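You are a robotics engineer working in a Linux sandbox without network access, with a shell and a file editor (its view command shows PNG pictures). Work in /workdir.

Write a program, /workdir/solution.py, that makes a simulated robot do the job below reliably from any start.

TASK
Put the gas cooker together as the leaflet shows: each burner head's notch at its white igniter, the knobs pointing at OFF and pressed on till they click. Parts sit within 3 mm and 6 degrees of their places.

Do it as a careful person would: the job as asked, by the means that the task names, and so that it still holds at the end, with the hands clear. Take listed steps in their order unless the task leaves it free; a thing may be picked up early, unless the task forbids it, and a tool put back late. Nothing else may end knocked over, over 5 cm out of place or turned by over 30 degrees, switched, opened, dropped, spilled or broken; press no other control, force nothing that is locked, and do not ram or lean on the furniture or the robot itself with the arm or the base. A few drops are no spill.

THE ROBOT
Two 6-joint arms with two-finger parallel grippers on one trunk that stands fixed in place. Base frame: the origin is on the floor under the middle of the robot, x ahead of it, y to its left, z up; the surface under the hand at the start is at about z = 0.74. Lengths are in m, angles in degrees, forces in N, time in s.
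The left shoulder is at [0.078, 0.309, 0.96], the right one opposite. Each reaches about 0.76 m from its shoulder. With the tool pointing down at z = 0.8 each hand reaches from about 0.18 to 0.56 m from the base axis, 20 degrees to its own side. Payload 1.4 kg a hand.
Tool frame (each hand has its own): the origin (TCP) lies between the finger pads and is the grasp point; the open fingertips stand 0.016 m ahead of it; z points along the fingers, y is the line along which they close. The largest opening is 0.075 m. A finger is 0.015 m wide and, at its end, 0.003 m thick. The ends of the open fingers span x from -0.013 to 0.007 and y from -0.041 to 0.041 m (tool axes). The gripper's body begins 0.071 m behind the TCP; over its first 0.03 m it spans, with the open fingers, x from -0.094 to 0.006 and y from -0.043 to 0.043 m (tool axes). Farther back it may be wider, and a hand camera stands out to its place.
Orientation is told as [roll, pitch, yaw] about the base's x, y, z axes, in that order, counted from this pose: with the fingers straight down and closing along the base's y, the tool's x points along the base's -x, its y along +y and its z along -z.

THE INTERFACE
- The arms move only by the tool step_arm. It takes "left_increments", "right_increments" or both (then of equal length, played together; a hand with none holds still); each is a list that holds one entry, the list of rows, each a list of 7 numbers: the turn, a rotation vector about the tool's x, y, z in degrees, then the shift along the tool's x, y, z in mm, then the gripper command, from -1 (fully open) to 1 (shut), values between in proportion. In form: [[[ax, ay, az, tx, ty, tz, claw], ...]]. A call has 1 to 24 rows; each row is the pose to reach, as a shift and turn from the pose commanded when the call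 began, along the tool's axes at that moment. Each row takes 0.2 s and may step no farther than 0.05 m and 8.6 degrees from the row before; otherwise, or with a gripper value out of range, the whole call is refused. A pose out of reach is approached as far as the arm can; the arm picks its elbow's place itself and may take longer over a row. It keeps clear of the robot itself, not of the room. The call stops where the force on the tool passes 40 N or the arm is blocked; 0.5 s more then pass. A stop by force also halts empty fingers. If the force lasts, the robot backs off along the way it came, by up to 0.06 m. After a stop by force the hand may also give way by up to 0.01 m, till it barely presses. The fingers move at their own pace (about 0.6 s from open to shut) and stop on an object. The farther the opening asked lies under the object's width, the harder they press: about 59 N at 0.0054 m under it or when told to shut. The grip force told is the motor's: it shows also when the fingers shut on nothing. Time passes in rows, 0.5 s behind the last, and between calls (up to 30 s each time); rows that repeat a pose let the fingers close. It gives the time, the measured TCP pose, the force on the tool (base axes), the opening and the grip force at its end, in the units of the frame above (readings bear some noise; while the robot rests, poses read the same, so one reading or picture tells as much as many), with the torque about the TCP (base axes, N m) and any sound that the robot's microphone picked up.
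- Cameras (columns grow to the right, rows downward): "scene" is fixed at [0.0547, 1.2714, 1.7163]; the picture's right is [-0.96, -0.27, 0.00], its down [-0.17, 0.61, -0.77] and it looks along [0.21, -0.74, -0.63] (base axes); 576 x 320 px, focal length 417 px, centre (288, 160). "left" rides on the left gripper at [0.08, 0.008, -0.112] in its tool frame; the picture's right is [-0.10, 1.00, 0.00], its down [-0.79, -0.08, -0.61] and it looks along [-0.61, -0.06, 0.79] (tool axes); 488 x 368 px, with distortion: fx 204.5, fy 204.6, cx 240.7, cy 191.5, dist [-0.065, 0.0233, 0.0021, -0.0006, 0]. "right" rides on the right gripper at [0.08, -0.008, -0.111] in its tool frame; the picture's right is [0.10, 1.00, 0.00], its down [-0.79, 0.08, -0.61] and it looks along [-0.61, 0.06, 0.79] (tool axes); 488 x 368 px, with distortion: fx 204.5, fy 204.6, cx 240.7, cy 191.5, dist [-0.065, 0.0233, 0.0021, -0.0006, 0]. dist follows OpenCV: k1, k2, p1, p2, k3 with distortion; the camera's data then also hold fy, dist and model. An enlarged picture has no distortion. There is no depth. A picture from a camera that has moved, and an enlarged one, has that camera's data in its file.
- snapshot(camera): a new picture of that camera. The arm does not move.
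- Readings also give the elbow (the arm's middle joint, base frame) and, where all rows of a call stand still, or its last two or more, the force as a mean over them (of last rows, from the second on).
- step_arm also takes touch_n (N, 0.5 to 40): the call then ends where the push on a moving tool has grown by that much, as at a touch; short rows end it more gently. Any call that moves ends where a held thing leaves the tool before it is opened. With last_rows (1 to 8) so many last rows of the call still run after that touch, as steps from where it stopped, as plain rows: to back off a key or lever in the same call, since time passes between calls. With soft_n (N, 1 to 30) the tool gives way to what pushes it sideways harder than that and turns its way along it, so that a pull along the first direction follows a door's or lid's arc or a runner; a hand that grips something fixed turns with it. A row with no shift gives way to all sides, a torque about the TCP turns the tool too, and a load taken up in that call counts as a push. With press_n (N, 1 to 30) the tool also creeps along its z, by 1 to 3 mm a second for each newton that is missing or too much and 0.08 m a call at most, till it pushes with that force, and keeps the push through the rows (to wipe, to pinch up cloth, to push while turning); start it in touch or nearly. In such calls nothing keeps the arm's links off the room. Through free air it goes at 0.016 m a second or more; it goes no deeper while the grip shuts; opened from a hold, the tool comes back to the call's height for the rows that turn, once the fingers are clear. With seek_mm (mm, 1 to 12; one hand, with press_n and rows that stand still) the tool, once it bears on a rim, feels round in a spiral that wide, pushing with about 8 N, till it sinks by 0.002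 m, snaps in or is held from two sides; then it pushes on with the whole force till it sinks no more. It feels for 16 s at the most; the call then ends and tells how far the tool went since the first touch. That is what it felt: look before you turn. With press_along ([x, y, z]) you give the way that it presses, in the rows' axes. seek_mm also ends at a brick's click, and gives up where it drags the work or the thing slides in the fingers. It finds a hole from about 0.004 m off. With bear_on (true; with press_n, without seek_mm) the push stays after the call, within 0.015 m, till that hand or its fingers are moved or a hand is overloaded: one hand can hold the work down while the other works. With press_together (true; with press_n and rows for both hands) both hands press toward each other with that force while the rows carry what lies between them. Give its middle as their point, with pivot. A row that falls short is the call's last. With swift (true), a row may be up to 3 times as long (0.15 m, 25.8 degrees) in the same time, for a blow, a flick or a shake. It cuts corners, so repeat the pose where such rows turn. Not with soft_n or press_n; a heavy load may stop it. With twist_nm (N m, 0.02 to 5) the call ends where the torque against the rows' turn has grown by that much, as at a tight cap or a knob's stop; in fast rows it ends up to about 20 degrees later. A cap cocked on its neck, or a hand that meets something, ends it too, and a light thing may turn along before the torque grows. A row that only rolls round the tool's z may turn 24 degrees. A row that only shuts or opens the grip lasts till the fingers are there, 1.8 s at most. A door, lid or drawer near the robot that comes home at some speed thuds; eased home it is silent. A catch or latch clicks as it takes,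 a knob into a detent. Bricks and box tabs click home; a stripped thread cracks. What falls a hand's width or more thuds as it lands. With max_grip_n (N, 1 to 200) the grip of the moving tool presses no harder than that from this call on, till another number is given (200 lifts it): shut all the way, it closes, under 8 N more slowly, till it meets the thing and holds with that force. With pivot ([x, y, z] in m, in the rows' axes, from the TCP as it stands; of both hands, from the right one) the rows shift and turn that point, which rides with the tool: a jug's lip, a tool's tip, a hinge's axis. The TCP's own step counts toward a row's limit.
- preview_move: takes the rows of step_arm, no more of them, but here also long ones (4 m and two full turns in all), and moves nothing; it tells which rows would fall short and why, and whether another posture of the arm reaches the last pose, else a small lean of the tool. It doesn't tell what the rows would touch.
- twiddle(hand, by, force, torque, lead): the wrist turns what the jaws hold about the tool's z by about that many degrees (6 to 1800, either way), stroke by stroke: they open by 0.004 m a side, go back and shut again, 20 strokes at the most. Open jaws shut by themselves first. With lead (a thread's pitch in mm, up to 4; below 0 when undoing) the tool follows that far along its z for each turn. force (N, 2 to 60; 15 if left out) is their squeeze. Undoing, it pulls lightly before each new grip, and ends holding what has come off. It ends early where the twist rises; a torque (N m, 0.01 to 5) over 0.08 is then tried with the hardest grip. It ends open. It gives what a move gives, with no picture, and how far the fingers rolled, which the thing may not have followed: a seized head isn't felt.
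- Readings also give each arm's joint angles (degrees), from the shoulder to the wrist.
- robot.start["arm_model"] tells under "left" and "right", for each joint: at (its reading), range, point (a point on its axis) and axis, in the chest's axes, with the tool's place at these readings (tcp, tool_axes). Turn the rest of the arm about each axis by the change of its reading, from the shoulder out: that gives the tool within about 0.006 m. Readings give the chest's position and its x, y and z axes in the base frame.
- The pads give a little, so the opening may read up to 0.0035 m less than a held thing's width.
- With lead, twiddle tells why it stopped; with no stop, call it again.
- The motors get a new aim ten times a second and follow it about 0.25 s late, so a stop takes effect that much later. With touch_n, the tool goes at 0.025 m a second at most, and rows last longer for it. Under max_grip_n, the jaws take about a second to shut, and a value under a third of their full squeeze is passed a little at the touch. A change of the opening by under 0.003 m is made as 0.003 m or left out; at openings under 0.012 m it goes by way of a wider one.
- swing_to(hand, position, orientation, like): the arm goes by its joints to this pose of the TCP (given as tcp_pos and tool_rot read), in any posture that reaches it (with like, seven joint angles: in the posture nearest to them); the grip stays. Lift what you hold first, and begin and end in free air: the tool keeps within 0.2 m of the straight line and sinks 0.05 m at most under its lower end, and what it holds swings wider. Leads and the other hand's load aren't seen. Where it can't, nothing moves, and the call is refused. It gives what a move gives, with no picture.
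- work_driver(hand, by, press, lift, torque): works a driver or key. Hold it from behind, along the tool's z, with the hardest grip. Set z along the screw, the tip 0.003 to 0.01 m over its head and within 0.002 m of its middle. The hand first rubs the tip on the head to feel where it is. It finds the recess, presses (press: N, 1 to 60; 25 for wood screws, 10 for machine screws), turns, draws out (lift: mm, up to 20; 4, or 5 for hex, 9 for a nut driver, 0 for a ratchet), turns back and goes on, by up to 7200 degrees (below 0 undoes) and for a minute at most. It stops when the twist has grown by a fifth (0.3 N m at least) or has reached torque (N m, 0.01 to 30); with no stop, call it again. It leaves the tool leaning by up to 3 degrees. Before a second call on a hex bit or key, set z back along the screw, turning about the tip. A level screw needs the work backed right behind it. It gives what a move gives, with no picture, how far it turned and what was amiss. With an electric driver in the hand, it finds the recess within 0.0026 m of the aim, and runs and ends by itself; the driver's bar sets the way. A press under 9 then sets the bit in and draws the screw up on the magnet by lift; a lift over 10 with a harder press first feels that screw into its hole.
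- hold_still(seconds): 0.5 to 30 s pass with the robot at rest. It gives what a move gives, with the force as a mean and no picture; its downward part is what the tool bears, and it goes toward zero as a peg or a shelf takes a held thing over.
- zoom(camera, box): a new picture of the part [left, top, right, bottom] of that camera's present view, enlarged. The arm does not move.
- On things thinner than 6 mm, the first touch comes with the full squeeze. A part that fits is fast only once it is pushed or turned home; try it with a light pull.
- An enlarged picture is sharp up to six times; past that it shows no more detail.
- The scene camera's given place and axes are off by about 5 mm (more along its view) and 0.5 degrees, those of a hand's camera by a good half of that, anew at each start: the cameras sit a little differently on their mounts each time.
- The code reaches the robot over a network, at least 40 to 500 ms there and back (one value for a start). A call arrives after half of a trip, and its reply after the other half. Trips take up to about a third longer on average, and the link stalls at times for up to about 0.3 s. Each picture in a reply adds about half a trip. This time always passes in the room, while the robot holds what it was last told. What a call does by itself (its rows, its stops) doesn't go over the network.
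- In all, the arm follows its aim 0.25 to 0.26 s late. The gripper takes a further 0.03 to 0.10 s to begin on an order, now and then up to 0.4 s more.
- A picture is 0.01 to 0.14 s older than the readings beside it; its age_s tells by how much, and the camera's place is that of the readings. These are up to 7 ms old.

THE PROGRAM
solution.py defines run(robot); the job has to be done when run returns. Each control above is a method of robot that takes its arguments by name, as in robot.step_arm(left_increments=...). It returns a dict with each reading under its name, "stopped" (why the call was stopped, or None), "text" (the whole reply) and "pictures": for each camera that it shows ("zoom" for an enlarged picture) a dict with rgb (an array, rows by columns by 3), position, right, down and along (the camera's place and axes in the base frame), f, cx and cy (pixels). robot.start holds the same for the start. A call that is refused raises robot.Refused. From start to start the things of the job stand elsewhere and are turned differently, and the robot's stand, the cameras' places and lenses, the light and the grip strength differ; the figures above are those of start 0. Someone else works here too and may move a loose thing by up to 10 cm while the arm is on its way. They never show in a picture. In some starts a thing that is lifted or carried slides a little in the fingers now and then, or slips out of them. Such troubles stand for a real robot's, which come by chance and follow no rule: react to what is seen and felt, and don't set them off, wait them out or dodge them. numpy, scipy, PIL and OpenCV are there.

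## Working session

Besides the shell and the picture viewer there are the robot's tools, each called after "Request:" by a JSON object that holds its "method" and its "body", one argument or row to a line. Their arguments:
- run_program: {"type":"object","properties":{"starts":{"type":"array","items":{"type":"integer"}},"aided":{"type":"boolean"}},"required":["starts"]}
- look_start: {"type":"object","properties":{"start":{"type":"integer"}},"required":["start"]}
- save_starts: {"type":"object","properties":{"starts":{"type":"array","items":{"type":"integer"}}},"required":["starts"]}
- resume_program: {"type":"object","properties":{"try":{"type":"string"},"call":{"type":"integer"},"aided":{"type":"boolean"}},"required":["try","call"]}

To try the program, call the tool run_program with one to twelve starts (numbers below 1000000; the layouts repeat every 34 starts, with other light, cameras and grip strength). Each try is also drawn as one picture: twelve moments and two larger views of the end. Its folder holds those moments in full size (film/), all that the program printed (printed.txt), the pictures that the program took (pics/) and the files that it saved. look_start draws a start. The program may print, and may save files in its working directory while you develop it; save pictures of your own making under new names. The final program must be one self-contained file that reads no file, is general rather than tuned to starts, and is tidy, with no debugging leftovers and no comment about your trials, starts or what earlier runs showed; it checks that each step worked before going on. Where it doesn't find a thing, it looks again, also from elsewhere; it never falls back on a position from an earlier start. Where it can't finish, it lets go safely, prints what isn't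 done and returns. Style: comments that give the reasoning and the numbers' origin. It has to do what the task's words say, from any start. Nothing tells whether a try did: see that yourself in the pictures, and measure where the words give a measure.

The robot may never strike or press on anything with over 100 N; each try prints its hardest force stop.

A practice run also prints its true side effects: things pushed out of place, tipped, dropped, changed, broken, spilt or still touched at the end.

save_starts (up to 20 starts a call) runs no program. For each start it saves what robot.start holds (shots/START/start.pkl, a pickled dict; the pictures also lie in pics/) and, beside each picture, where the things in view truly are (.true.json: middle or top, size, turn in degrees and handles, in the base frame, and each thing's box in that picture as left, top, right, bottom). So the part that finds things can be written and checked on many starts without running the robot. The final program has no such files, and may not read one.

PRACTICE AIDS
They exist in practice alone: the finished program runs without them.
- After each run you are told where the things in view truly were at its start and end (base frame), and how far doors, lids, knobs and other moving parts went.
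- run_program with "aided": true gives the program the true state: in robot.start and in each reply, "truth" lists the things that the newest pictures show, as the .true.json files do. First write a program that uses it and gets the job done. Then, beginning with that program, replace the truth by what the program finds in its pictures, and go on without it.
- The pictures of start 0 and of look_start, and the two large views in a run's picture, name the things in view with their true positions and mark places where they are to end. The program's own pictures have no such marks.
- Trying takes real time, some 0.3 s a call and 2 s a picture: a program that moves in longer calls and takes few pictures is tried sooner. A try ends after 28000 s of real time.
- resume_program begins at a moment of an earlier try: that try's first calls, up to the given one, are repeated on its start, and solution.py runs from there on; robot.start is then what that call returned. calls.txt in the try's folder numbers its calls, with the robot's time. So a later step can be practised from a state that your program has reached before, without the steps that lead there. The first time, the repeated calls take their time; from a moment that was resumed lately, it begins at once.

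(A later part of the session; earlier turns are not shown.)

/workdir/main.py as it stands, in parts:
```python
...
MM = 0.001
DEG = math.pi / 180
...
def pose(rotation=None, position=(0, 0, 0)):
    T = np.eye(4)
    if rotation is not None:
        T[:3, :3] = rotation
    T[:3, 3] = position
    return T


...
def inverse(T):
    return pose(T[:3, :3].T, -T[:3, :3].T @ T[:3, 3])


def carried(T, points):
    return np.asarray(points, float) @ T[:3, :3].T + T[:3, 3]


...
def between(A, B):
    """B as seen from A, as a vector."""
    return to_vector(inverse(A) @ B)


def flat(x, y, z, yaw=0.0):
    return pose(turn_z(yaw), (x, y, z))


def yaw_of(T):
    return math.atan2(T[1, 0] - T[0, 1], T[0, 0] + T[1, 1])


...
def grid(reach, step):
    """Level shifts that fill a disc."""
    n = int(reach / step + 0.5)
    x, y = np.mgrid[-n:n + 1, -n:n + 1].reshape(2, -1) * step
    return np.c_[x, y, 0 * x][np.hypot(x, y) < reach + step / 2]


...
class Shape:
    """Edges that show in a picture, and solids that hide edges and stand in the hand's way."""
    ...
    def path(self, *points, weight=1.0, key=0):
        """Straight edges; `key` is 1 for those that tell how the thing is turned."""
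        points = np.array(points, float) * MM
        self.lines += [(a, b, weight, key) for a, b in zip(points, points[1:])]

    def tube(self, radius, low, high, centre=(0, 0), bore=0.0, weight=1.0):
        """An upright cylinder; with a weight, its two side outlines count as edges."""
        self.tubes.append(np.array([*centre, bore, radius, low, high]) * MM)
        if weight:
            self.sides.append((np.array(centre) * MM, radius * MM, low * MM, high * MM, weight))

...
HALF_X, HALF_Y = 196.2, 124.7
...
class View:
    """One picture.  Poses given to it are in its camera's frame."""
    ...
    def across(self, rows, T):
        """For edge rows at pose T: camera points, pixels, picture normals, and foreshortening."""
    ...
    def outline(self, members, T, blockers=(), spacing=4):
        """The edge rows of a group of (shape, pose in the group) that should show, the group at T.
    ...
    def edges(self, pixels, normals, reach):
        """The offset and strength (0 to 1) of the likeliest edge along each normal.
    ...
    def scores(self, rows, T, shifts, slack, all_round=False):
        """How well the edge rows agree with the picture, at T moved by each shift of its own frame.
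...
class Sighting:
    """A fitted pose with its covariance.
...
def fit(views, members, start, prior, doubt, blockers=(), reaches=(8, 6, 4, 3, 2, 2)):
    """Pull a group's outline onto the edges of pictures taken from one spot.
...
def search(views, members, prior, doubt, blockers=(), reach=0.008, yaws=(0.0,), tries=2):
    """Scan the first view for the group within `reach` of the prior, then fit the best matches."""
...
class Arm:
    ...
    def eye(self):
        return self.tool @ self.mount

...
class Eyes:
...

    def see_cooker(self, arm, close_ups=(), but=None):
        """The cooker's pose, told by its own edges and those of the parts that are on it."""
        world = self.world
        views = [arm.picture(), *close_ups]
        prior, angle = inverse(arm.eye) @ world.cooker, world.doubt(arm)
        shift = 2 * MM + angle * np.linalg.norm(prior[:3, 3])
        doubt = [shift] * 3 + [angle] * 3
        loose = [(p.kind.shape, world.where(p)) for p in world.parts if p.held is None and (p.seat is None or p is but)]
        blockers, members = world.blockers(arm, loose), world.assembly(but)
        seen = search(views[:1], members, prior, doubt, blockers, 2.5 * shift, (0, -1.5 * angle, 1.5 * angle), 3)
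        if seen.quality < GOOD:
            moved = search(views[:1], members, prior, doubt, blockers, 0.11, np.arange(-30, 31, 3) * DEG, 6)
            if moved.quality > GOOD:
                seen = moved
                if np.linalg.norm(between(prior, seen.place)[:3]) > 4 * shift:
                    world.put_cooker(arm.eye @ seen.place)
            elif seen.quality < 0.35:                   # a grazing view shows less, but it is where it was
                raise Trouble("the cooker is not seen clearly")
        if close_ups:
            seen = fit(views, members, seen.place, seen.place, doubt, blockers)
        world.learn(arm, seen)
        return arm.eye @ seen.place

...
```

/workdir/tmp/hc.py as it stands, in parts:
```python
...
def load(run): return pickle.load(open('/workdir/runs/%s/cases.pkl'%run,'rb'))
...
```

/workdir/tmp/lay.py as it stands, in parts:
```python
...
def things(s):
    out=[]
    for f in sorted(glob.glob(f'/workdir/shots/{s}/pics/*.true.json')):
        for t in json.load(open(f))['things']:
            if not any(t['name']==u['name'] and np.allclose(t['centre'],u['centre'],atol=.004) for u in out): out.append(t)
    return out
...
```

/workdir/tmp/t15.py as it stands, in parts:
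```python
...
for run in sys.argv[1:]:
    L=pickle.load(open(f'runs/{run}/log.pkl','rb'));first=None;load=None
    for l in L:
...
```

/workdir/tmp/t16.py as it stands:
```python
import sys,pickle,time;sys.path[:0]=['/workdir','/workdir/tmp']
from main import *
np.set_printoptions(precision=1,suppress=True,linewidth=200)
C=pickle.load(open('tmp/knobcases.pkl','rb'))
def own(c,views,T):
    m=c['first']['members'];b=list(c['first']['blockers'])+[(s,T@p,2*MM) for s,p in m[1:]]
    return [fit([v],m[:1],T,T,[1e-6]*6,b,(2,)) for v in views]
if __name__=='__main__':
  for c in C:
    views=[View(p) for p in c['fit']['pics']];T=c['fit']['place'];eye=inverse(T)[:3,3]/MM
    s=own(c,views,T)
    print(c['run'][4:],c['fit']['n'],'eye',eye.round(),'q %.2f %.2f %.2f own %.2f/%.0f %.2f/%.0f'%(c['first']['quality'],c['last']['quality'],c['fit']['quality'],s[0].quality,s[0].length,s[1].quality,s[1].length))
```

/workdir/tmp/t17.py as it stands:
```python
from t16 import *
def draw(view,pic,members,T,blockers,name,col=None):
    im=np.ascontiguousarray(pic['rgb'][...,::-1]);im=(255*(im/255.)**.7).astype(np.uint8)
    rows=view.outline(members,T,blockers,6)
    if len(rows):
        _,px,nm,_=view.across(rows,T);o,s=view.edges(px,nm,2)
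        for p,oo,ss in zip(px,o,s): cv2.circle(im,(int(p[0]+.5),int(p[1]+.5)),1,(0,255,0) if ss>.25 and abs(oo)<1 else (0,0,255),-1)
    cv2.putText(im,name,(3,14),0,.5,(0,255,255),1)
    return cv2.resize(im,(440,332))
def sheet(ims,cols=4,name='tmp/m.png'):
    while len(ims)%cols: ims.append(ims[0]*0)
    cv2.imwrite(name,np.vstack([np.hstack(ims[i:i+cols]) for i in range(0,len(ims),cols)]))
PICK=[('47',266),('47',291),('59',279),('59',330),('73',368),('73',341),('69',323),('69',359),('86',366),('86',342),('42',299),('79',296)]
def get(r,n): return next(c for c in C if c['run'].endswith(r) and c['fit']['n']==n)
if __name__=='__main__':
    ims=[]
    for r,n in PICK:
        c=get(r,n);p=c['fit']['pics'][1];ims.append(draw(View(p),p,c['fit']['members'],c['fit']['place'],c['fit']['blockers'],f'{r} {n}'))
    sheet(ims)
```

View /workdir/tmp/m.png

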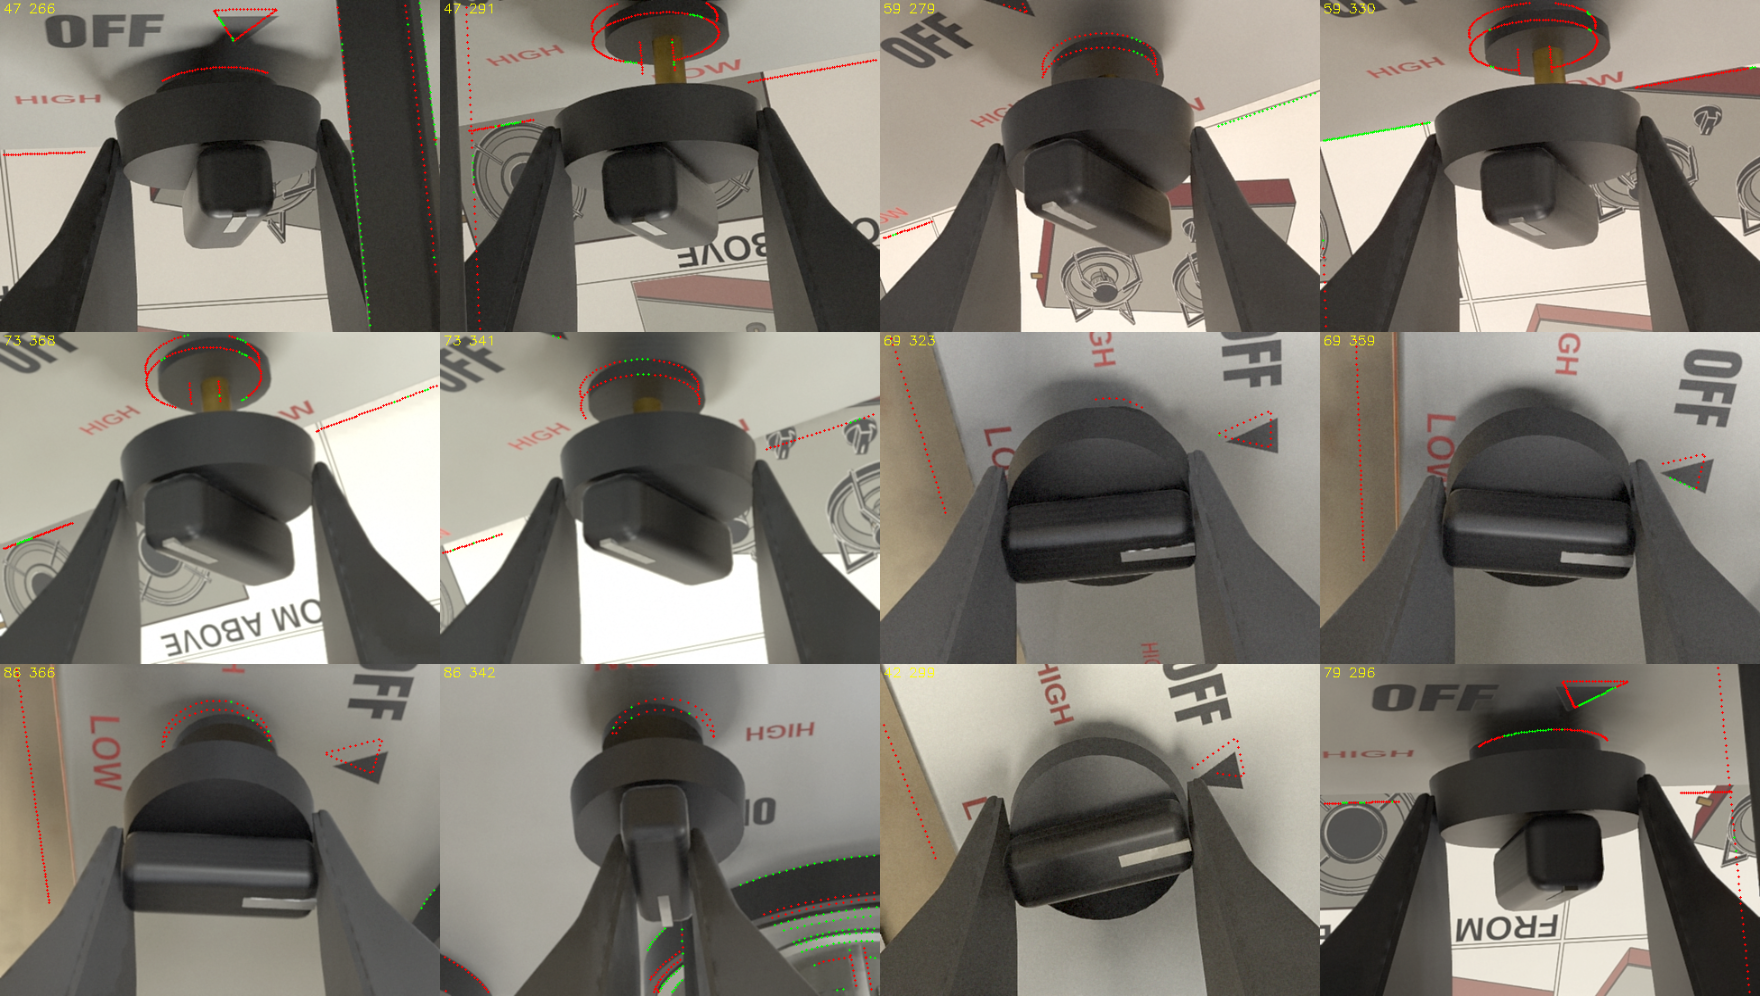

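```bash
cd /workdir && cat > tmp/t18.py <<'E'
from t17 import *
import itertools
def dial_shape():
    s=Shape();x=y=0
    for radius, z in ((11, 0), (11, 3), (1.8, 14.5)): s.arc(radius, z, (x, y))
    s.tube(11, 0, 3, (x, y), weight=0)
    s.tube(2.8, 3, 12.5, (x, y))
    s.path((x, y + 22, 0), (x + 4.45, y + 33, 0), (x - 4.45, y + 33, 0), (x, y + 22, 0),weight=2)
    return s
DIAL=dial_shape();M=[(DIAL,np.eye(4))]
def local(c,reach=.005):
    f=c['fit'];T=f['place'];views=[View(p) for p in f['pics']];k=inverse(T)@c['load']['place']
    sp=min(SPINDLES,key=lambda s:abs(s[0]*MM-k[0,3]));seat=flat(sp[0]*MM,sp[1]*MM,0);D=T@seat
    b=list(f['blockers'])+[(s,T@p,2*MM) for s,p in f['members'][1:]]
    view=views[1];pixel=np.linalg.norm(D[:3,3])/view.focal[0]
    shifts=grid(reach,3*pixel)@D[:3,:3]
    rows=view.outline(M,D,b,6)
    if len(rows)<8: return D,seat,Sighting(D),b,views
    sc=view.scores(rows,D,shifts,3);best=Sighting(D)
    for _ in range(3):
        i=sc.argmax();S=D@pose(position=shifts[i]);sc[np.linalg.norm(shifts-shifts[i],axis=1)<MM]=-1
        s=fit(views[1:],M,S,S,[MM]*3+[.2*DEG]*3,b)
        best=max(best,s,key=lambda s:s.quality)
    return D,seat,best,b,views
if __name__=='__main__':
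    for c in C:
        f=c['fit']
        if f['n']!=c['load']['n']+2 and f['n']!=c['load']['n']+3: continue
        if not f['arms'] or min(a['width'] for a in f['arms'])>.04: continue
        D,seat,s,b,views=local(c);K=c['load']['place']
        m0=between(D,K)[:3]/MM-(0,0,3.5);m1=between(s.place,K)[:3]/MM-(0,0,3.5)
        print(c['run'][9:],f['n'],'q%.2f l%3.0f w%.2f'%(s.quality,s.length,s.weakest),'off',between(D,s.place)[:3]/MM,'miss',m0,'->',m1)
E
python tmp/t18.py | sed -E 's/ +/ /g' | head -150
```

```text
47 254 q0.00 l 0 w0.00 off [0. 0. 0.] miss [-1.5 -0.7 38.4] -> [-1.5 -0.7 38.4]
47 257 q0.87 l 71 w0.68 off [ 0.1 -0.7 -0.3] miss [ 1.3 -0.3 17.9] -> [ 1.2 0.4 18.2]
47 260 q0.90 l100 w0.70 off [ 0.1 -1. -0.4] miss [ 0.7 0.1 15.3] -> [ 0.6 1. 15.7]
47 263 q0.70 l 85 w0.48 off [ 0.1 -0.4 -0.1] miss [0.1 0.1 6.7] -> [0. 0.5 6.9]
47 266 q0.71 l 63 w0.14 off [ 0.3 -0.2 0.9] miss [ 0.1 -0.2 1.7] -> [-0.2 0. 0.8]
47 269 q0.69 l 66 w0.14 off [ 0.2 -0.1 1. ] miss [ 0.2 -0.2 1.8] -> [-0. -0.1 0.8]
47 283 q0.00 l 0 w0.00 off [0. 0. 0.] miss [ 0.3 -2.4 37.3] -> [ 0.3 -2.4 37.3]
47 287 q0.82 l121 w0.61 off [ 0.9 -1.5 -0.2] miss [-0.9 1.8 13.4] -> [-1.7 3.2 13.6]
47 291 q0.80 l108 w0.54 off [ 1.6 -1.7 0. ] miss [-1. -0.3 14. ] -> [-2.6 1.4 14. ]
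47 295 q0.81 l103 w0.54 off [ 1.6 -1.7 0. ] miss [-0.3 -1.6 14.6] -> [-1.9 0.1 14.6]
47 299 q0.81 l103 w0.55 off [ 1.6 -1.6 0. ] miss [-0. -1.5 14.6] -> [-1.6 0.2 14.6]
47 303 q0.74 l103 w0.49 off [ 1.6 -1.4 0.4] miss [ 0.3 -2.3 10.4] -> [-1.3 -0.9 10.1]
47 307 q0.46 l113 w0.31 off [ 1.6 -1. 0.7] miss [ 1.5 -0.8 5.3] -> [-0.2 0.2 4.6]
47 311 q0.60 l 72 w0.16 off [ 2. -1.1 1.5] miss [ 1.4 -1.7 2.2] -> [-0.5 -0.6 0.6]
47 315 q0.53 l 82 w0.05 off [ 3.3 -1.4 1.7] miss [ 2.3 -2.6 2.2] -> [-1. -1.2 0.5]
59 273 q0.70 l 34 w0.37 off [ 0.7 1.1 -3.4] miss [-0.5 4.2 31.4] -> [-1.1 3.1 34.8]
59 276 q0.40 l 98 w0.32 off [-0. -0.6 -0.5] miss [-2.1 -0.1 17.4] -> [-2.1 0.6 18. ]
59 279 q0.60 l100 w0.44 off [ 1. -0.8 0.7] miss [ 0.3 2.2 11.2] -> [-0.8 3. 10.5]
59 282 q0.43 l 94 w0.29 off [ 0.4 -0.6 -0.2] miss [-1.5 -0.1 16.8] -> [-1.8 0.5 17. ]
59 285 q0.73 l 95 w0.59 off [ 0.5 -1.1 -1.4] miss [ 1.2 -0.2 14.5] -> [ 0.7 0.9 15.8]
59 288 q0.44 l100 w0.27 off [ 0.8 -1.1 0.7] miss [ 1. -0.8 10. ] -> [0.1 0.3 9.3]
59 291 q0.53 l 92 w0.02 off [ 1.2 -1. 0.6] miss [ 0.6 -0.6 4.1] -> [-0.5 0.4 3.5]
59 294 q0.67 l 72 w0.00 off [ 1.2 -0.9 0.6] miss [ 0.3 -1.5 0.2] -> [-0.9 -0.6 -0.3]
59 297 q0.66 l 69 w0.01 off [ 1. -1.1 0.3] miss [ 0.3 -1.6 0.2] -> [-0.7 -0.4 -0.1]
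59 307 q0.00 l 0 w0.00 off [0. 0. 0.] miss [ 0.3 -0.1 42.8] -> [ 0.3 -0.1 42.8]
59 310 q0.69 l 90 w0.51 off [ 1.9 -1. 1.5] miss [-0.9 -0.2 17.5] -> [-2.8 0.8 16. ]
59 314 q0.78 l102 w0.54 off [ 2. -1.4 1.3] miss [-1.1 0.6 12.4] -> [-3.2 1.9 11.2]
59 318 q0.68 l 70 w0.52 off [ 2.2 -1.4 1.7] miss [-1.6 -1.9 22. ] -> [-3.7 -0.6 20.2]
59 322 q0.67 l102 w0.43 off [ 3. -1.3 1.2] miss [-1.4 -2.1 15.1] -> [-4.4 -0.8 13.9]
59 326 q0.66 l124 w0.36 off [ 2.9 -1.4 1.5] miss [-0.5 -5.7 12.1] -> [-3.4 -4.4 10.5]
59 330 q0.73 l115 w0.47 off [ 2.2 -1.1 1.2] miss [-1. -2.5 12. ] -> [-3.2 -1.4 10.8]
59 334 q0.73 l101 w0.52 off [ 5.5 -1.2 0.3] miss [ 4. 1.2 12.1] -> [-1.6 2.4 11.8]
59 337 q0.68 l 72 w0.45 off [ 1.9 -1.1 0.2] miss [-1.3 -5.1 18.1] -> [-3.3 -4. 17.9]
59 341 q0.76 l111 w0.57 off [ 5.5 -0.9 -0.1] miss [ 3. 0.1 11.7] -> [-2.6 1.1 11.8]
59 345 q0.63 l124 w0.33 off [ 2.9 -1.3 1.2] miss [-1.3 -4.2 11.7] -> [-4.2 -2.8 10.6]
59 349 q0.75 l110 w0.49 off [ 2.4 -1.1 1. ] miss [-1.8 -0.6 11.9] -> [-4.2 0.5 10.9]
59 353 q0.72 l109 w0.47 off [ 2.4 -1.1 1. ] miss [-1.7 -0.6 11.9] -> [-4.1 0.6 10.9]
59 356 q0.65 l 84 w0.43 off [ 2.8 -1.5 1.4] miss [-0.8 -3. 17. ] -> [-3.6 -1.5 15.6]
59 359 q0.67 l103 w0.46 off [ 2.8 -1.3 1.3] miss [ 0.8 -2.6 16.5] -> [-2.1 -1.2 15.2]
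59 363 q0.72 l119 w0.43 off [ 2.1 -0.9 1.3] miss [-0.9 0.9 14.2] -> [-3.1 1.8 12.9]
59 367 q0.73 l110 w0.47 off [ 2.3 -1.2 1. ] miss [-2.2 -0.6 12. ] -> [-4.5 0.6 11. ]
59 371 q0.65 l119 w0.40 off [ 2.8 -1.6 1.1] miss [-1.9 -3. 11.7] -> [-4.8 -1.4 10.6]
59 375 q0.64 l119 w0.39 off [ 2.7 -1.7 1. ] miss [-2. -3.1 11.7] -> [-4.7 -1.4 10.7]
59 379 q0.71 l 97 w0.42 off [ 2.1 -1.4 1.1] miss [-0.1 0.5 12.1] -> [-2.2 1.9 10.9]
59 383 q0.68 l106 w0.46 off [ 2.9 -1.7 0.9] miss [-0.9 -1.5 11.7] -> [-3.9 0.3 10.8]
59 387 q0.78 l 97 w0.52 off [ 3.4 -1.8 0. ] miss [ 0.5 0.9 11.2] -> [-2.9 2.6 11.2]
59 391 q0.71 l 98 w0.40 off [ 2.8 -1.7 1. ] miss [-0.3 0. 11.8] -> [-3. 1.7 10.7]
59 395 q0.74 l100 w0.50 off [ 2.3 -1.4 1. ] miss [-0.8 0.2 11.9] -> [-3. 1.5 11. ]
59 399 q0.65 l101 w0.31 off [ 2.2 -1. 1. ] miss [ 2.4 -0.6 7.1] -> [0.2 0.5 6.1]
59 403 q0.80 l 70 w0.32 off [ 3.4 -1.8 1.6] miss [ 2.7 -2.7 2.1] -> [-0.7 -0.8 0.5]
59 406 q0.78 l 68 w0.31 off [ 3.3 -1.8 1.5] miss [ 2.7 -2.1 2. ] -> [-0.6 -0.3 0.5]
73 332 q0.00 l 0 w0.00 off [0. 0. 0.] miss [ 1.2 -1.5 37.6] -> [ 1.2 -1.5 37.6]
73 335 q0.75 l 85 w0.40 off [ 0. -0.6 -0.3] miss [-2.3 1.2 12. ] -> [-2.4 1.8 12.2]
73 338 q0.74 l 93 w0.45 off [-0.1 -0.7 -0.4] miss [-0.6 0.2 13.8] -> [-0.5 0.9 14.1]
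73 341 q0.65 l 88 w0.38 off [ 0.9 -1.1 -0.3] miss [ 1.4 -2.9 9.8] -> [ 0.5 -1.8 10.1]
73 344 q0.55 l 89 w0.01 off [ 1.4 -1.2 0.5] miss [ 0.8 -0.8 3.2] -> [-0.6 0.5 2.7]
73 347 q0.69 l 72 w0.02 off [ 1.8 -1.6 0.7] miss [ 1.6 -1.9 1.1] -> [-0.3 -0.3 0.4]
73 350 q0.69 l 70 w0.00 off [ 1.8 -1.3 0.8] miss [ 1.1 -1.2 1.1] -> [-0.7 0.1 0.3]
73 364 q0.72 l 43 w0.43 off [ 1.4 -1.5 0.9] miss [ 2.4 0.9 33.8] -> [ 0.9 2.5 32.9]
73 368 q0.79 l102 w0.58 off [ 1.1 -2.1 0.2] miss [ 1.4 -0.5 16.9] -> [ 0.3 1.6 16.7]
73 372 q0.60 l 83 w0.45 off [ 1.4 -1.7 0.6] miss [ 0.3 -0.4 12.7] -> [-1.1 1.3 12.1]
73 376 q0.76 l112 w0.32 off [ 1.4 -1.8 0.4] miss [ 1.2 -1.2 7.2] -> [-0.1 0.6 6.8]
73 380 q0.69 l 70 w0.01 off [ 2. -2. 0.8] miss [ 1.6 -1.6 1.5] -> [-0.4 0.4 0.7]
73 384 q0.69 l 69 w0.01 off [ 1.7 -1.5 0.7] miss [ 1.4 -2. 1.5] -> [-0.3 -0.5 0.7]
79 269 q0.00 l 0 w0.00 off [0. 0. 0.] miss [ 0.8 -2.4 38.8] -> [ 0.8 -2.4 38.8]
79 273 q0.66 l101 w0.50 off [-1.8 -0.6 0.9] miss [ 0.4 1.5 15.3] -> [ 2.2 2.1 14.4]
79 277 q0.83 l103 w0.60 off [ 0.2 -0.8 -0.3] miss [ 1.9 -0.6 13.7] -> [ 1.7 0.2 14. ]
79 281 q0.81 l 98 w0.46 off [-3.9 -0.4 1.2] miss [-4.4 3.2 9.2] -> [-0.6 3.5 7.9]
79 285 q0.75 l 18 w0.23 off [-1.2 -0.3 -0.2] miss [ 1. -5.8 24. ] -> [ 2.2 -5.4 24.2]
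79 288 q0.68 l114 w0.56 off [-2.2 -0.9 0.7] miss [-0.4 -2.8 12.1] -> [ 1.8 -1.9 11.5]
79 292 q0.79 l 94 w0.35 off [ 0. -0.6 -0.2] miss [0.2 0.2 5.5] -> [0.2 0.8 5.7]
79 296 q0.52 l 95 w0.36 off [-1.1 -0.6 0.5] miss [-0.9 -0.7 1.3] -> [ 0.2 -0.1 0.8]
79 300 q0.62 l 91 w0.41 off [-2.2 -0.9 0.8] miss [-1.4 -0.4 1.8] -> [0.7 0.5 1. ]
79 311 q0.00 l 0 w0.00 off [0. 0. 0.] miss [ 4. -2.8 32.8] -> [ 4. -2.8 32.8]
79 339 q0.00 l 0 w0.00 off [0. 0. 0.] miss [ 5.3 -2. 35.2] -> [ 5.3 -2. 35.2]
79 342 q0.84 l 74 w0.66 off [-0.1 -0.4 -0.1] miss [-0.1 0.1 15.9] -> [ 0.1 0.5 16.1]
79 345 q0.93 l123 w0.70 off [-0.2 -0.6 -0.2] miss [0.1 0.1 8.7] -> [0.3 0.7 8.9]
79 349 q0.58 l 95 w0.15 off [ 1.1 -0.5 0.3] miss [ 0.4 -0.3 0.9] -> [-0.6 0.2 0.6]
79 353 q0.52 l 94 w0.12 off [ 1.6 -0.7 0.6] miss [ 1.3 -0.6 1.3] -> [-0.2 0.2 0.7]
69 317 q0.77 l159 w0.59 off [ 1.5 0.7 -0.6] miss [ 3.6 1.8 33.8] -> [ 2.1 1.1 34.4]
69 320 q0.71 l 93 w0.46 off [1.6 1.2 0.1] miss [ 0.6 1.4 15.8] -> [-1. 0.2 15.7]
69 323 q0.74 l 75 w0.52 off [1.7 1.4 0.3] miss [-0.4 -1.4 13.1] -> [-2.1 -2.8 12.8]
69 326 q0.71 l 81 w0.37 off [1.5 1.3 0.3] miss [-1. -0.9 15.2] -> [-2.5 -2.2 14.9]
69 329 q0.69 l 91 w0.43 off [1.6 1.2 0.3] miss [ 0.4 0.6 15.5] -> [-1.2 -0.7 15.2]
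69 332 q0.70 l 73 w0.41 off [1.4 1.2 0.5] miss [1.1 1.6 8.7] -> [-0.3 0.4 8.2]
69 335 q0.66 l 68 w0.34 off [1.2 1.2 0.5] miss [1.5 1.5 0.7] -> [0.3 0.3 0.2]
69 338 q0.66 l 71 w0.00 off [1.2 1.7 0.6] miss [1.5 1.5 0.7] -> [ 0.2 -0.1 0.1]
69 347 q0.83 l148 w0.61 off [ 1.5 2.4 -0.9] miss [ 1.7 2.8 33. ] -> [ 0.2 0.4 33.9]
69 350 q0.76 l 88 w0.54 off [ 1.1 2.1 -0. ] miss [ 0.2 -1.1 16.5] -> [-0.8 -3.2 16.6]
69 353 q0.75 l 71 w0.51 off [1. 2.5 0.2] miss [-0.1 -0.5 12.8] -> [-1.2 -3.1 12.6]
69 356 q0.73 l 65 w0.37 off [0.8 2. 0.4] miss [-0.6 -0.8 11.2] -> [-1.3 -2.8 10.7]
69 359 q0.76 l 70 w0.55 off [0.8 2.1 0.1] miss [-0.9 -0.9 11.3] -> [-1.7 -3. 11.1]
69 362 q0.74 l 70 w0.47 off [0.9 2.1 0.2] miss [-0.4 -1. 12. ] -> [-1.3 -3.1 11.9]
69 365 q0.72 l 71 w0.31 off [0.9 2.1 0.4] miss [-0.2 -0.6 13.7] -> [-1.1 -2.7 13.3]
69 368 q0.71 l 61 w0.24 off [0.8 2.1 0.6] miss [1.2 1.5 9.8] -> [ 0.4 -0.6 9.1]
69 371 q0.77 l 51 w0.20 off [0.8 1.9 0.5] miss [0.6 2. 7. ] -> [-0.2 0.1 6.5]
69 374 q0.81 l 46 w0.17 off [0.4 1.8 0.5] miss [0.7 2. 0.4] -> [ 0.3 0.2 -0. ]
69 377 q0.80 l 49 w0.17 off [0.4 1.8 0.5] miss [0.6 2.1 0.4] -> [ 0.2 0.3 -0. ]
86 336 q0.80 l 64 w0.64 off [ 0.1 0.7 -0.2] miss [ 0.5 2.6 32.8] -> [ 0.4 1.9 33. ]
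86 339 q0.63 l 73 w0.45 off [2.3 0.6 0.5] miss [ 2.1 -2. 18.8] -> [-0.2 -2.5 18.3]
86 342 q0.85 l 64 w0.43 off [2.3 0.3 0.8] miss [ 1.6 -0.5 13.8] -> [-0.7 -0.8 13. ]
86 345 q0.87 l 58 w0.52 off [2.2 0.5 0.8] miss [-0.5 -0.7 12.8] -> [-2.7 -1.1 12.1]
86 348 q0.87 l 67 w0.46 off [2.2 0.3 0.8] miss [ 0.5 1.2 12.1] -> [-1.7 0.9 11.3]
86 351 q0.87 l 13 w0.00 off [2.7 1.4 2.9] miss [ 1.8 -0.2 10. ] -> [-0.9 -1.6 7.1]
86 354 q0.00 l 0 w0.00 off [0. 0. 0.] miss [2.3 0.3 2. ] -> [2.3 0.3 2. ]
86 363 q0.76 l159 w0.60 off [2.4 1.7 0.9] miss [ 1.2 0.7 35. ] -> [-1.1 -1. 34.2]
86 366 q0.83 l131 w0.67 off [2.2 1.8 1.1] miss [ 1.4 0.4 16.6] -> [-0.8 -1.4 15.6]
86 369 q0.74 l 81 w0.01 off [1.7 1.8 2. ] miss [ 0.8 0.2 11.7] -> [-0.9 -1.6 9.8]
86 372 q0.80 l 72 w0.49 off [2.1 1.1 1.6] miss [0.7 1.2 8.5] -> [-1.4 0.1 6.9]
86 375 q0.67 l 68 w0.09 off [1.5 2. 2.4] miss [3. 3.2 0.9] -> [ 1.5 1.2 -1.5]
86 378 q0.79 l 67 w0.43 off [2.1 1.1 1.6] miss [1. 1.2 3.4] -> [-1.1 0. 1.8]
42 263 q0.73 l122 w0.50 off [-0. -0.1 -0.1] miss [ 1.9 -2.4 37.6] -> [ 1.9 -2.3 37.7]
42 266 q0.89 l 75 w0.72 off [ 0.2 -0.4 -0.7] miss [-0. 0.1 10.8] -> [-0.2 0.4 11.5]
42 269 q0.92 l 72 w0.70 off [ 0.2 -0.4 -1. ] miss [ 0.2 0.2 10.7] -> [-0.1 0.6 11.7]
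42 272 q0.92 l 76 w0.73 off [ 0.3 -0.4 -1. ] miss [ 0. 0.3 10.5] -> [-0.2 0.7 11.5]
42 275 q0.90 l 75 w0.72 off [ 0.2 -0.4 -0.7] miss [-0. 0.4 10.5] -> [-0.2 0.7 11.2]
42 278 q0.90 l 83 w0.73 off [ 0.3 -0.4 -1.1] miss [-0.1 0.5 4. ] -> [-0.4 0.9 5.1]
42 281 q0.91 l 83 w0.75 off [ 0.3 -0.4 -1.2] miss [-0.4 0.4 1. ] -> [-0.7 0.7 2.1]
42 284 q0.88 l 81 w0.70 off [ 0.2 -0.4 -0.8] miss [-0.5 0.4 1. ] -> [-0.7 0.7 1.8]
42 293 q0.60 l100 w0.39 off [2.6 1.7 0.5] miss [ 4. 1.5 30.1] -> [ 1.4 -0.2 29.6]
42 296 q0.79 l 71 w0.56 off [ 1.9 -0. 0.5] miss [ 0.8 -1.2 24.5] -> [-1.1 -1.1 24. ]
42 299 q0.80 l 49 w0.27 off [ 2.5 -0.9 1.4] miss [ 0.8 1.9 14.3] -> [-1.7 2.8 13. ]
42 302 q0.77 l 45 w0.45 off [ 2.2 -0.7 0.8] miss [-0.8 1.6 14.6] -> [-3. 2.3 13.8]
42 305 q0.83 l 55 w0.57 off [ 2.5 -0.9 0.7] miss [ 0.2 0.4 12.7] -> [-2.3 1.3 12. ]
42 308 q0.79 l 57 w0.58 off [ 2.4 -0.9 0.8] miss [ 0. 0.3 12.5] -> [-2.4 1.2 11.7]
42 311 q0.83 l 55 w0.56 off [ 2.7 -0.9 0.7] miss [-0.5 0.4 13. ] -> [-3.2 1.2 12.3]
42 314 q0.81 l 59 w0.55 off [ 2.4 -0.8 0.5] miss [-0.8 -0.6 12.2] -> [-3.2 0.2 11.7]
42 317 q0.87 l 45 w0.56 off [ 2.6 -0.9 0.7] miss [-2.2 0.9 13.2] -> [-4.9 1.8 12.5]
42 320 q0.86 l 45 w0.55 off [ 2.5 -0.9 0.7] miss [-2.2 0.9 13. ] -> [-4.8 1.8 12.4]
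42 323 q0.80 l 73 w0.63 off [ 2.6 -0.8 0.6] miss [ 1.8 -2.8 19.8] -> [-0.8 -2. 19.2]
42 326 q0.83 l 71 w0.62 off [ 2.7 -1.1 0.9] miss [ 2. -1.6 16.6] -> [-0.7 -0.6 15.7]
42 329 q0.78 l 65 w0.47 off [ 2.2 -0.9 0.5] miss [ 2.2 -0.3 6.7] -> [-0. 0.6 6.2]
42 332 q0.84 l 61 w0.55 off [ 2.6 -1.1 0.8] miss [ 2.2 -0.6 4.2] -> [-0.4 0.5 3.5]
42 335 q0.84 l 63 w0.60 off [ 2.7 -1.1 0.8] miss [ 2.1 -1. 4.3] -> [-0.5 0.2 3.5]
42 338 q0.84 l 65 w0.59 off [ 2.7 -1.1 0.8] miss [ 2.1 -1. 3.9] -> [-0.5 0.1 3.2]
42 341 q0.84 l 61 w0.60 off [ 2.7 -1.1 0.7] miss [ 2.1 -0.9 3.7] -> [-0.6 0.2 3. ]
87 338 q0.70 l154 w0.35 off [0.3 0.9 0.7] miss [ 1.2 0.6 34.7] -> [ 0.9 -0.2 34. ]
87 341 q0.77 l 79 w0.60 off [ 0.4 0.2 -0.4] miss [-1.6 -2.9 18.1] -> [-2. -3.1 18.5]
87 344 q0.76 l 63 w0.23 off [0.3 0. 0.1] miss [-0.4 -1.4 13.7] -> [-0.7 -1.4 13.6]
87 347 q0.78 l 65 w0.26 off [ 0.4 0.1 -0.1] miss [-0.5 -1.4 13.9] -> [-0.9 -1.4 14. ]
87 350 q0.67 l108 w0.46 off [ 0.1 0.1 -0.1] miss [ 0.8 1.2 16.2] -> [ 0.8 1.1 16.4]
87 353 q0.83 l 50 w0.21 off [ 0.4 0.1 -0.1] miss [-0.1 0. 6.1] -> [-0.5 -0.1 6.1]
87 356 q0.87 l 42 w0.21 off [ 0.3 -0. 0.1] miss [-0.6 -0.2 1.6] -> [-0.9 -0.2 1.4]
87 359 q0.90 l 41 w0.22 off [0.3 0. 0.1] miss [-1. -0.2 1.5] -> [-1.3 -0.2 1.4]
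87 368 q0.66 l109 w0.40 off [-0.2 0.7 0.8] miss [-0.9 2.7 32.4] -> [-0.7 2. 31.7]
87 371 q0.00 l 0 w0.00 off [0. 0. 0.] miss [-1.7 -1.1 16.5] -> [-1.7 -1.1 16.5]
87 374 q0.00 l 0 w0.00 off [0. 0. 0.] miss [-0.8 0.2 14.9] -> [-0.8 0.2 14.9]
87 377 q0.00 l 0 w0.00 off [0. 0. 0.] miss [-0.7 0.3 5.9] -> [-0.7 0.3 5.9]
87 380 q0.00 l 0 w0.00 off [0. 0. 0.] miss [-0.8 0.7 1.3] -> [-0.8 0.7 1.3]
87 383 q0.00 l 0 w0.00 off [0. 0. 0.] miss [-0.8 0.8 1.4] -> [-0.8 0.8 1.4]
```

```bash
cd /workdir && cat > tmp/t19.py <<'E'
from t18 import *
import main
_out=View.outline
MODE=[None]
def outline(self,members,T,blockers=(),spacing=4):
    if MODE[0] and len(members)>1:
        rows=_out(self,members,T,blockers,spacing)
        d=np.linalg.norm(carried(T,rows[:,:3]),axis=1)
        rows[:,6]*=np.minimum(1,d/MODE[0][0])**MODE[0][1]
        return rows
    return _out(self,members,T,blockers,spacing)
View.outline=outline
def redo(c):
    f=c['first'];views=[View(p) for p in c['fit']['pics']];d=f['doubt']
    s=search(views[:1],f['members'],f['prior'],d,f['blockers'],2.5*d[0],(0,-1.5*d[3],1.5*d[3]),3)
    s2=fit(views,f['members'],s.place,s.place,d,f['blockers'])
    return s,s2
S=[c for c in C if min(a['width'] for a in c['fit']['arms'])<.04 and c['fit']['n']-c['load']['n']<=3][::3]
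ref=[]
for c in S:
    D,seat,s,b,v=local(c);ref.append((seat,s))
for mode in (None,(.12,2),(.15,3),(.2,3)):
    MODE[0]=mode;E=[];Q=[];A=[]
    for c,(seat,r) in zip(S,ref):
        s,s2=redo(c);Q.append(s.quality);A.append(np.linalg.norm(between(s2.place,c['first']['prior'])[3:])/DEG)
        if r.quality>.55 and r.length>40: E.append(np.linalg.norm(between(s2.place@seat,r.place)[:3])/MM)
    print(mode,len(E),'err',np.percentile(E,[25,50,75,90,100]),'q',np.percentile(Q,[0,10,25,50])*100,'ang',np.percentile(A,[50,90,100]),flush=True)
E
time python tmp/t19.py
```

```text
None 41 err [1.6 2.4 2.8 3.  5.6] q [37.7 41.8 44.5 51.1] ang [0.6 1.2 1.8]
(0.12, 2) 41 err [1.6 2.4 2.8 3.  4.1] q [37.5 43.  45.7 50.6] ang [0.7 1.1 1.4]
(0.15, 3) 41 err [1.6 2.3 2.7 3.  4.1] q [39.4 44.4 47.  50.1] ang [0.7 1.2 1.6]
(0.2, 3) 41 err [1.6 2.4 3.  3.8 4.2] q [39.5 43.9 47.5 51.7] ang [0.7 1.3 1.4]
real	1m41.299s
user	1m41.242s
sys	0m0.216s
```

```bash
cd /workdir && cat > tmp/t20.py <<'E'
from t18 import *
def big(pic,members,T,blockers,name):
    view=View(pic);im=np.ascontiguousarray(pic['rgb'][...,::-1]);im=(255*(im/255.)**.7).astype(np.uint8);im=cv2.resize(im,None,fx=2,fy=2,interpolation=cv2.INTER_CUBIC)
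    rows=view.outline(members,T,blockers,4)
    _,px,nm,_=view.across(rows,T);o,s=view.edges(px,nm,2)
    for p,oo,ss in zip(px,o,s): cv2.circle(im,(int(2*p[0]+1),int(2*p[1]+1)),1,(0,255,0) if ss>.25 and abs(oo)<1 else (0,0,255),-1)
    cv2.putText(im,name,(3,14),0,.5,(0,255,255),1);return im
ims=[]
for r,n in (('69',359),('86',366)):
    c=get(r,n);f=c['fit'];ims.append(big(f['pics'][0],f['members'],f['place'],f['blockers'],f'{r} {n}'))
    for s,p in f['members'][1:]: print([k.name for k in KINDS if k.shape is s],p[:3,3]/MM,'%.1f'%(yaw_of(p)/DEG))
sheet(ims,2)
E
python tmp/t20.py
```

```text
[] [-101.9   40.1   27.7] 170.0
[] [101.6  39.   27.7] 140.0
[] [-102.3   39.7    7.7] -0.0
[] [102.1  39.8   7.7] -0.0
[] [-44.9 -85.6   3.5] -0.1
[] [101.3  39.6   0. ] -160.0
[] [-102.2   38.9    0. ] 40.0
[] [101.   39.8   0. ] 134.9
[] [-102.    39.9   36.7] 40.0
[] [-101.8   39.1    0. ] 44.8
[] [-102.3   40.1   27.7] 130.0
[] [102.4  40.5  27.7] 100.9
[] [-44.3 -86.1   3.5] -0.2
[] [102.2  40.2   7.7] -0.2
[] [103.   41.3   0. ] 100.0
[] [-102.1   40.2    7.7] 0.2
[] [-101.8   39.3    0. ] 40.0
[] [-101.6   39.2   36.7] 60.2
[] [102.8  40.7   0. ] 135.8
[] [-102.5   39.5    0. ] 45.2
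```

View /workdir/tmp/m.png

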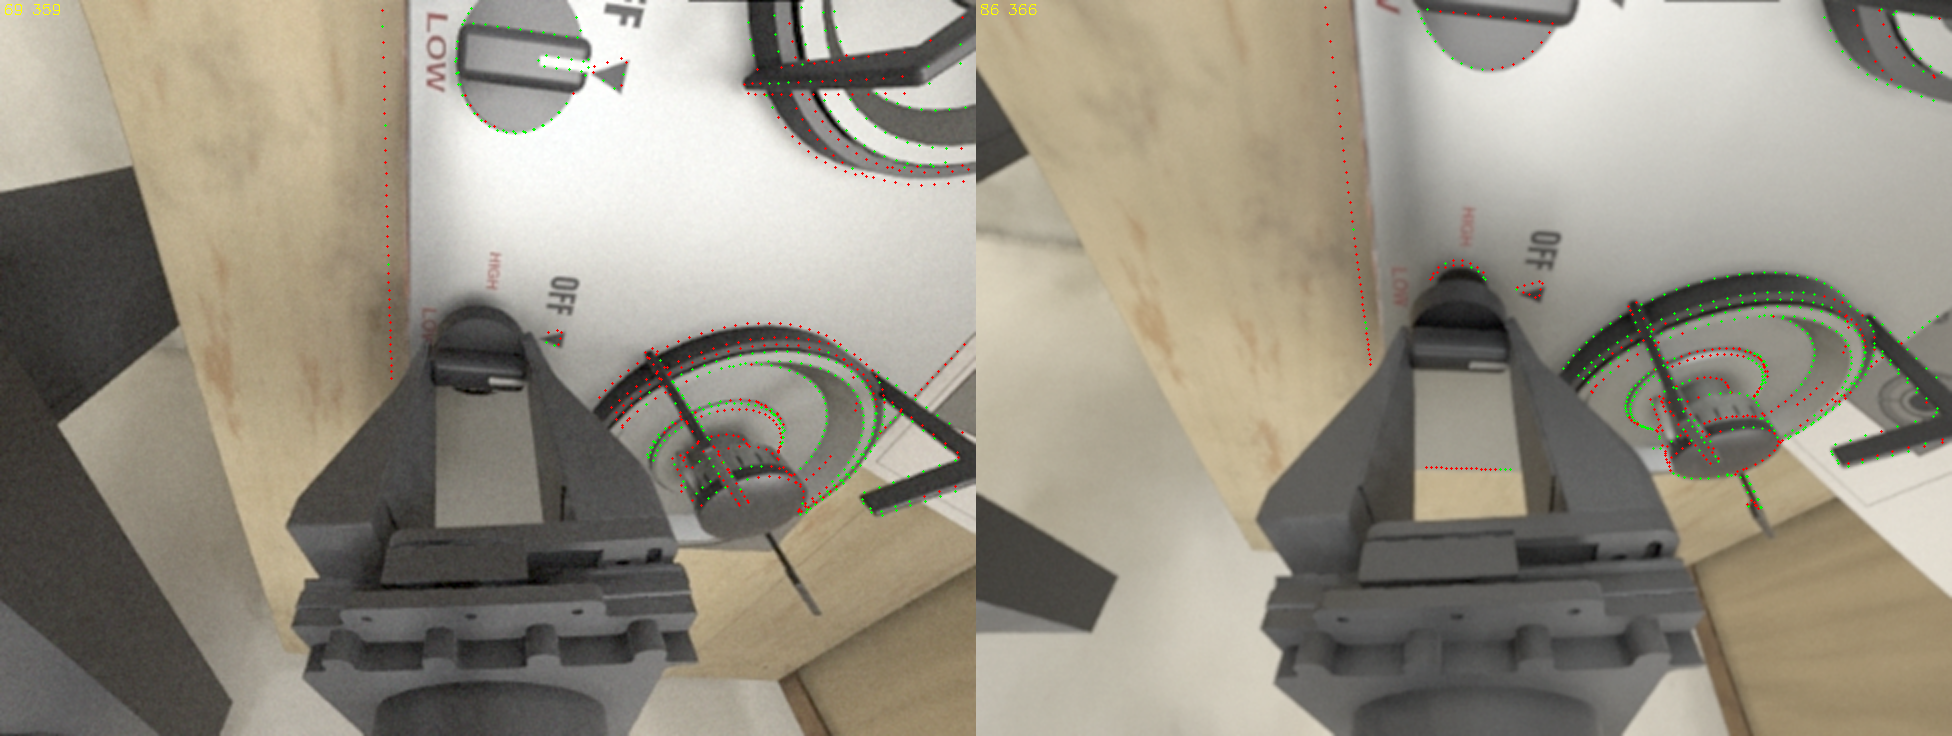

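```bash
cd /workdir && python - <<'E'
import sys,glob;sys.path[:0]=['/workdir','/workdir/tmp']
from lay import things
for s in range(34):
    try: t=[t for t in things(s) if t['name']=='gas cooker'][0]
    except Exception as e: print(s,'-');continue
    print(s,t['size'],end='; ')
print(t)
E
```

```text
0 [0.422, 0.25, 0.093]; 1 [0.422, 0.25, 0.093]; 2 [0.422, 0.25, 0.093]; 3 [0.422, 0.25, 0.093]; 4 [0.422, 0.25, 0.093]; 5 [0.422, 0.25, 0.093]; 6 [0.422, 0.25, 0.093]; 7 [0.422, 0.25, 0.093]; 8 [0.422, 0.25, 0.093]; 9 [0.422, 0.25, 0.093]; 10 [0.422, 0.25, 0.093]; 11 [0.422, 0.25, 0.093]; 12 [0.422, 0.25, 0.093]; 13 [0.422, 0.25, 0.093]; 14 [0.422, 0.25, 0.093]; 15 [0.422, 0.25, 0.093]; 16 [0.422, 0.25, 0.093]; 17 [0.422, 0.25, 0.093]; 18 [0.422, 0.25, 0.093]; 19 [0.422, 0.25, 0.093]; 20 [0.422, 0.25, 0.093]; 21 [0.422, 0.25, 0.093]; 22 [0.422, 0.25, 0.093]; 23 [0.422, 0.25, 0.093]; 24 [0.422, 0.25, 0.093]; 25 [0.422, 0.25, 0.093]; 26 [0.422, 0.25, 0.093]; 27 [0.422, 0.25, 0.093]; 28 [0.422, 0.25, 0.093]; 29 [0.422, 0.25, 0.093]; 30 [0.422, 0.25, 0.093]; 31 [0.422, 0.25, 0.093]; 32 [0.422, 0.25, 0.093]; 33 [0.422, 0.25, 0.093]; {'name': 'gas cooker', 'centre': [0.51, 0.182, 0.786], 'size': [0.422, 0.25, 0.093], 'yaw': -82.0, 'tilt': 0, 'foot_top_z': [0.74, 0.833], 'box': [36, 151, 237, 271]}
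```

```bash
cd /workdir && cat > tmp/t21.py <<'E'
import sys,pickle,time;sys.path[:0]=['/workdir','/workdir/tmp']
from main import *
np.set_printoptions(precision=1,suppress=True,linewidth=200)
# offsets of the top sheet's four edges from the model, in the first views of the bare cooker
for run in sys.argv[1:]:
    L=pickle.load(open(f'runs/{run}/log.pkl','rb'))
    for l in [l for l in L if l['who']=='see_cooker' and len(l['members'])==1 and len(l['pics'])==1][:7]:
        v=View(l['pics'][0]);T=l['place'];o=[]
        for axis,sign in ((1,-1),(1,1),(0,-1),(0,1)):
            sc=[];ds=np.arange(-10,6,.5)
            for d in ds:
                s=Shape();e=sign*((HALF_X,HALF_Y)[axis]+d);h=(HALF_Y,HALF_X)[axis]-10
                s.path(*[((e,t,0) if axis==0 else (t,e,0)) for t in(-h,h)])
                rows=v.outline([(s,np.eye(4))],T,l['blockers'])
                if len(rows)<10: sc.append(0);continue
                _,px,nm,_=v.across(rows,T);off,st=v.edges(px,nm,2);sc.append((st*np.exp(-2*off**2)).mean())
            sc=np.array(sc);pk=[i for i in range(1,len(sc)-1) if sc[i]>.15 and sc[i]>=sc[i-1] and sc[i]>sc[i+1]]
            o.append(' '.join('%.1f(%.1f)'%(ds[i],sc[i]) for i in pk))
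        print(run[9:],l['n'],'q%.2f'%l['quality'],inverse(T)[:3,3].round(2)*100,'front',o[0],'| back',o[1],'| -x',o[2],'| +x',o[3])
E
python tmp/t21.py 033_start69 033_start86 033_start79 033_start77
```

```text
69 9 q0.61 [ -4. -12.  29.] front -7.0(0.7) 0.0(0.2) | back 0.0(0.5) | -x 0.5(0.5) | +x 0.5(0.4)
69 10 q0.66 [ 1. -9. 25.] front  | back 0.0(0.5) | -x 0.0(0.6) | +x 2.0(0.5)
69 11 q0.67 [-7. -6. 24.] front -7.0(0.5) -5.0(0.2) | back 0.0(0.6) | -x  | +x 1.0(0.5)
69 12 q0.59 [ 17. -17.  25.] front -5.5(0.8) -1.0(0.4) 4.0(0.5) | back 0.0(0.6) | -x 3.0(0.5) | +x 0.0(0.8) 2.5(0.5)
69 13 q0.59 [22. -6. 17.] front -5.5(0.3) | back 0.0(0.4) | -x 1.0(0.5) | +x 
69 14 q0.59 [  7. -22.  17.] front -6.0(0.7) 1.0(0.3) | back 0.0(0.6) | -x 0.0(0.5) | +x 0.5(0.5)
69 99 q0.62 [ -8. -14.  14.] front -7.5(0.6) -3.5(0.6) 0.0(0.5) | back -0.5(0.5) | -x 0.0(0.5) | +x 
86 9 q0.61 [ -8. -18.  26.] front -5.5(0.6) -1.0(0.4) 4.5(0.4) | back 0.0(0.4) | -x 0.0(0.5) | +x 1.0(0.6)
86 10 q0.64 [  1. -15.  22.] front  | back 0.5(0.5) | -x 0.5(0.6) | +x 0.0(0.6)
86 11 q0.62 [-13.  -9.  22.] front -7.0(0.5) -4.5(0.4) | back 0.0(0.6) | -x  | +x 0.5(0.4)
86 12 q0.45 [ 17. -27.  22.] front 0.0(0.8) | back  | -x 2.0(0.2) | +x 0.0(0.7) 3.0(0.2)
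86 13 q0.67 [ 24. -14.  17.] front -6.0(0.8) 0.0(0.4) 5.0(0.4) | back 1.0(0.6) | -x 1.5(0.6) | +x 0.0(0.8)
86 14 q0.70 [  2. -27.  16.] front -8.0(0.3) -5.0(0.7) 0.0(0.2) | back 0.0(0.6) | -x 0.5(0.6) | +x 0.0(0.6)
86 105 q0.59 [-11. -13.  14.] front -7.5(0.4) -4.5(0.4) | back 2.0(0.5) | -x 0.0(0.6) | +x 
79 9 q0.63 [ 8. 20. 26.] front -7.5(0.4) 1.0(0.2) 3.0(0.2) | back -3.5(0.2) 0.0(0.7) 5.0(0.6) | -x 0.5(0.7) | +x 0.0(0.4)
79 10 q0.63 [-3. 19. 20.] front -3.0(0.7) | back  | -x 1.0(0.6) | +x 1.5(0.4)
79 11 q0.63 [14. 13. 20.] front -7.0(0.6) -1.5(0.2) -0.5(0.2) | back 0.0(0.7) 3.0(0.4) | -x 0.5(0.6) | +x 
79 12 q0.52 [-17.  28.  23.] front -1.5(0.5) | back 0.0(0.8) | -x 0.0(0.4) 4.0(0.3) | +x 0.0(0.5)
79 13 q0.53 [-27.  15.  16.] front -3.5(0.4) -1.5(0.4) | back 0.0(0.7) 3.5(0.2) 5.0(0.2) | -x -2.0(0.5) 0.5(0.4) 4.5(0.4) | +x 0.5(0.5)
79 14 q0.49 [-2. 31. 15.] front 0.0(0.5) | back -5.0(0.4) 0.0(0.8) | -x 0.5(0.6) | +x 
79 81 q0.57 [19. 18. 15.] front -2.0(0.5) | back 0.0(0.6) | -x  | +x 0.0(0.6) 2.5(0.3)
77 9 q0.66 [ -6. -14.  28.] front -6.0(0.7) -2.5(0.3) -1.0(0.4) 2.5(0.3) | back 0.0(0.7) | -x 0.0(0.5) | +x 2.0(0.5)
77 10 q0.69 [  1. -10.  24.] front  | back 0.0(0.8) | -x 0.0(0.6) | +x 0.5(0.7)
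77 11 q0.68 [-8. -7. 24.] front -7.0(0.5) -5.0(0.2) | back 0.0(0.6) | -x  | +x 0.5(0.7)
77 12 q0.62 [ 19. -17.  25.] front -5.5(0.8) -1.0(0.5) 4.0(0.6) | back 0.5(0.5) | -x 0.5(0.6) | +x 0.0(0.9) 3.0(0.4)
77 13 q0.62 [21. -5. 19.] front -6.5(0.4) | back 0.0(0.5) | -x 0.5(0.5) | +x 
77 14 q0.64 [  8. -22.  17.] front -5.5(0.7) 1.5(0.4) | back 0.5(0.6) | -x 0.5(0.5) | +x 0.5(0.6)
77 129 q0.65 [ -8. -13.  14.] front -6.5(0.2) -5.0(0.2) -2.5(0.3) 0.0(0.4) | back 1.0(0.5) | -x 0.0(0.6) | +x 
```

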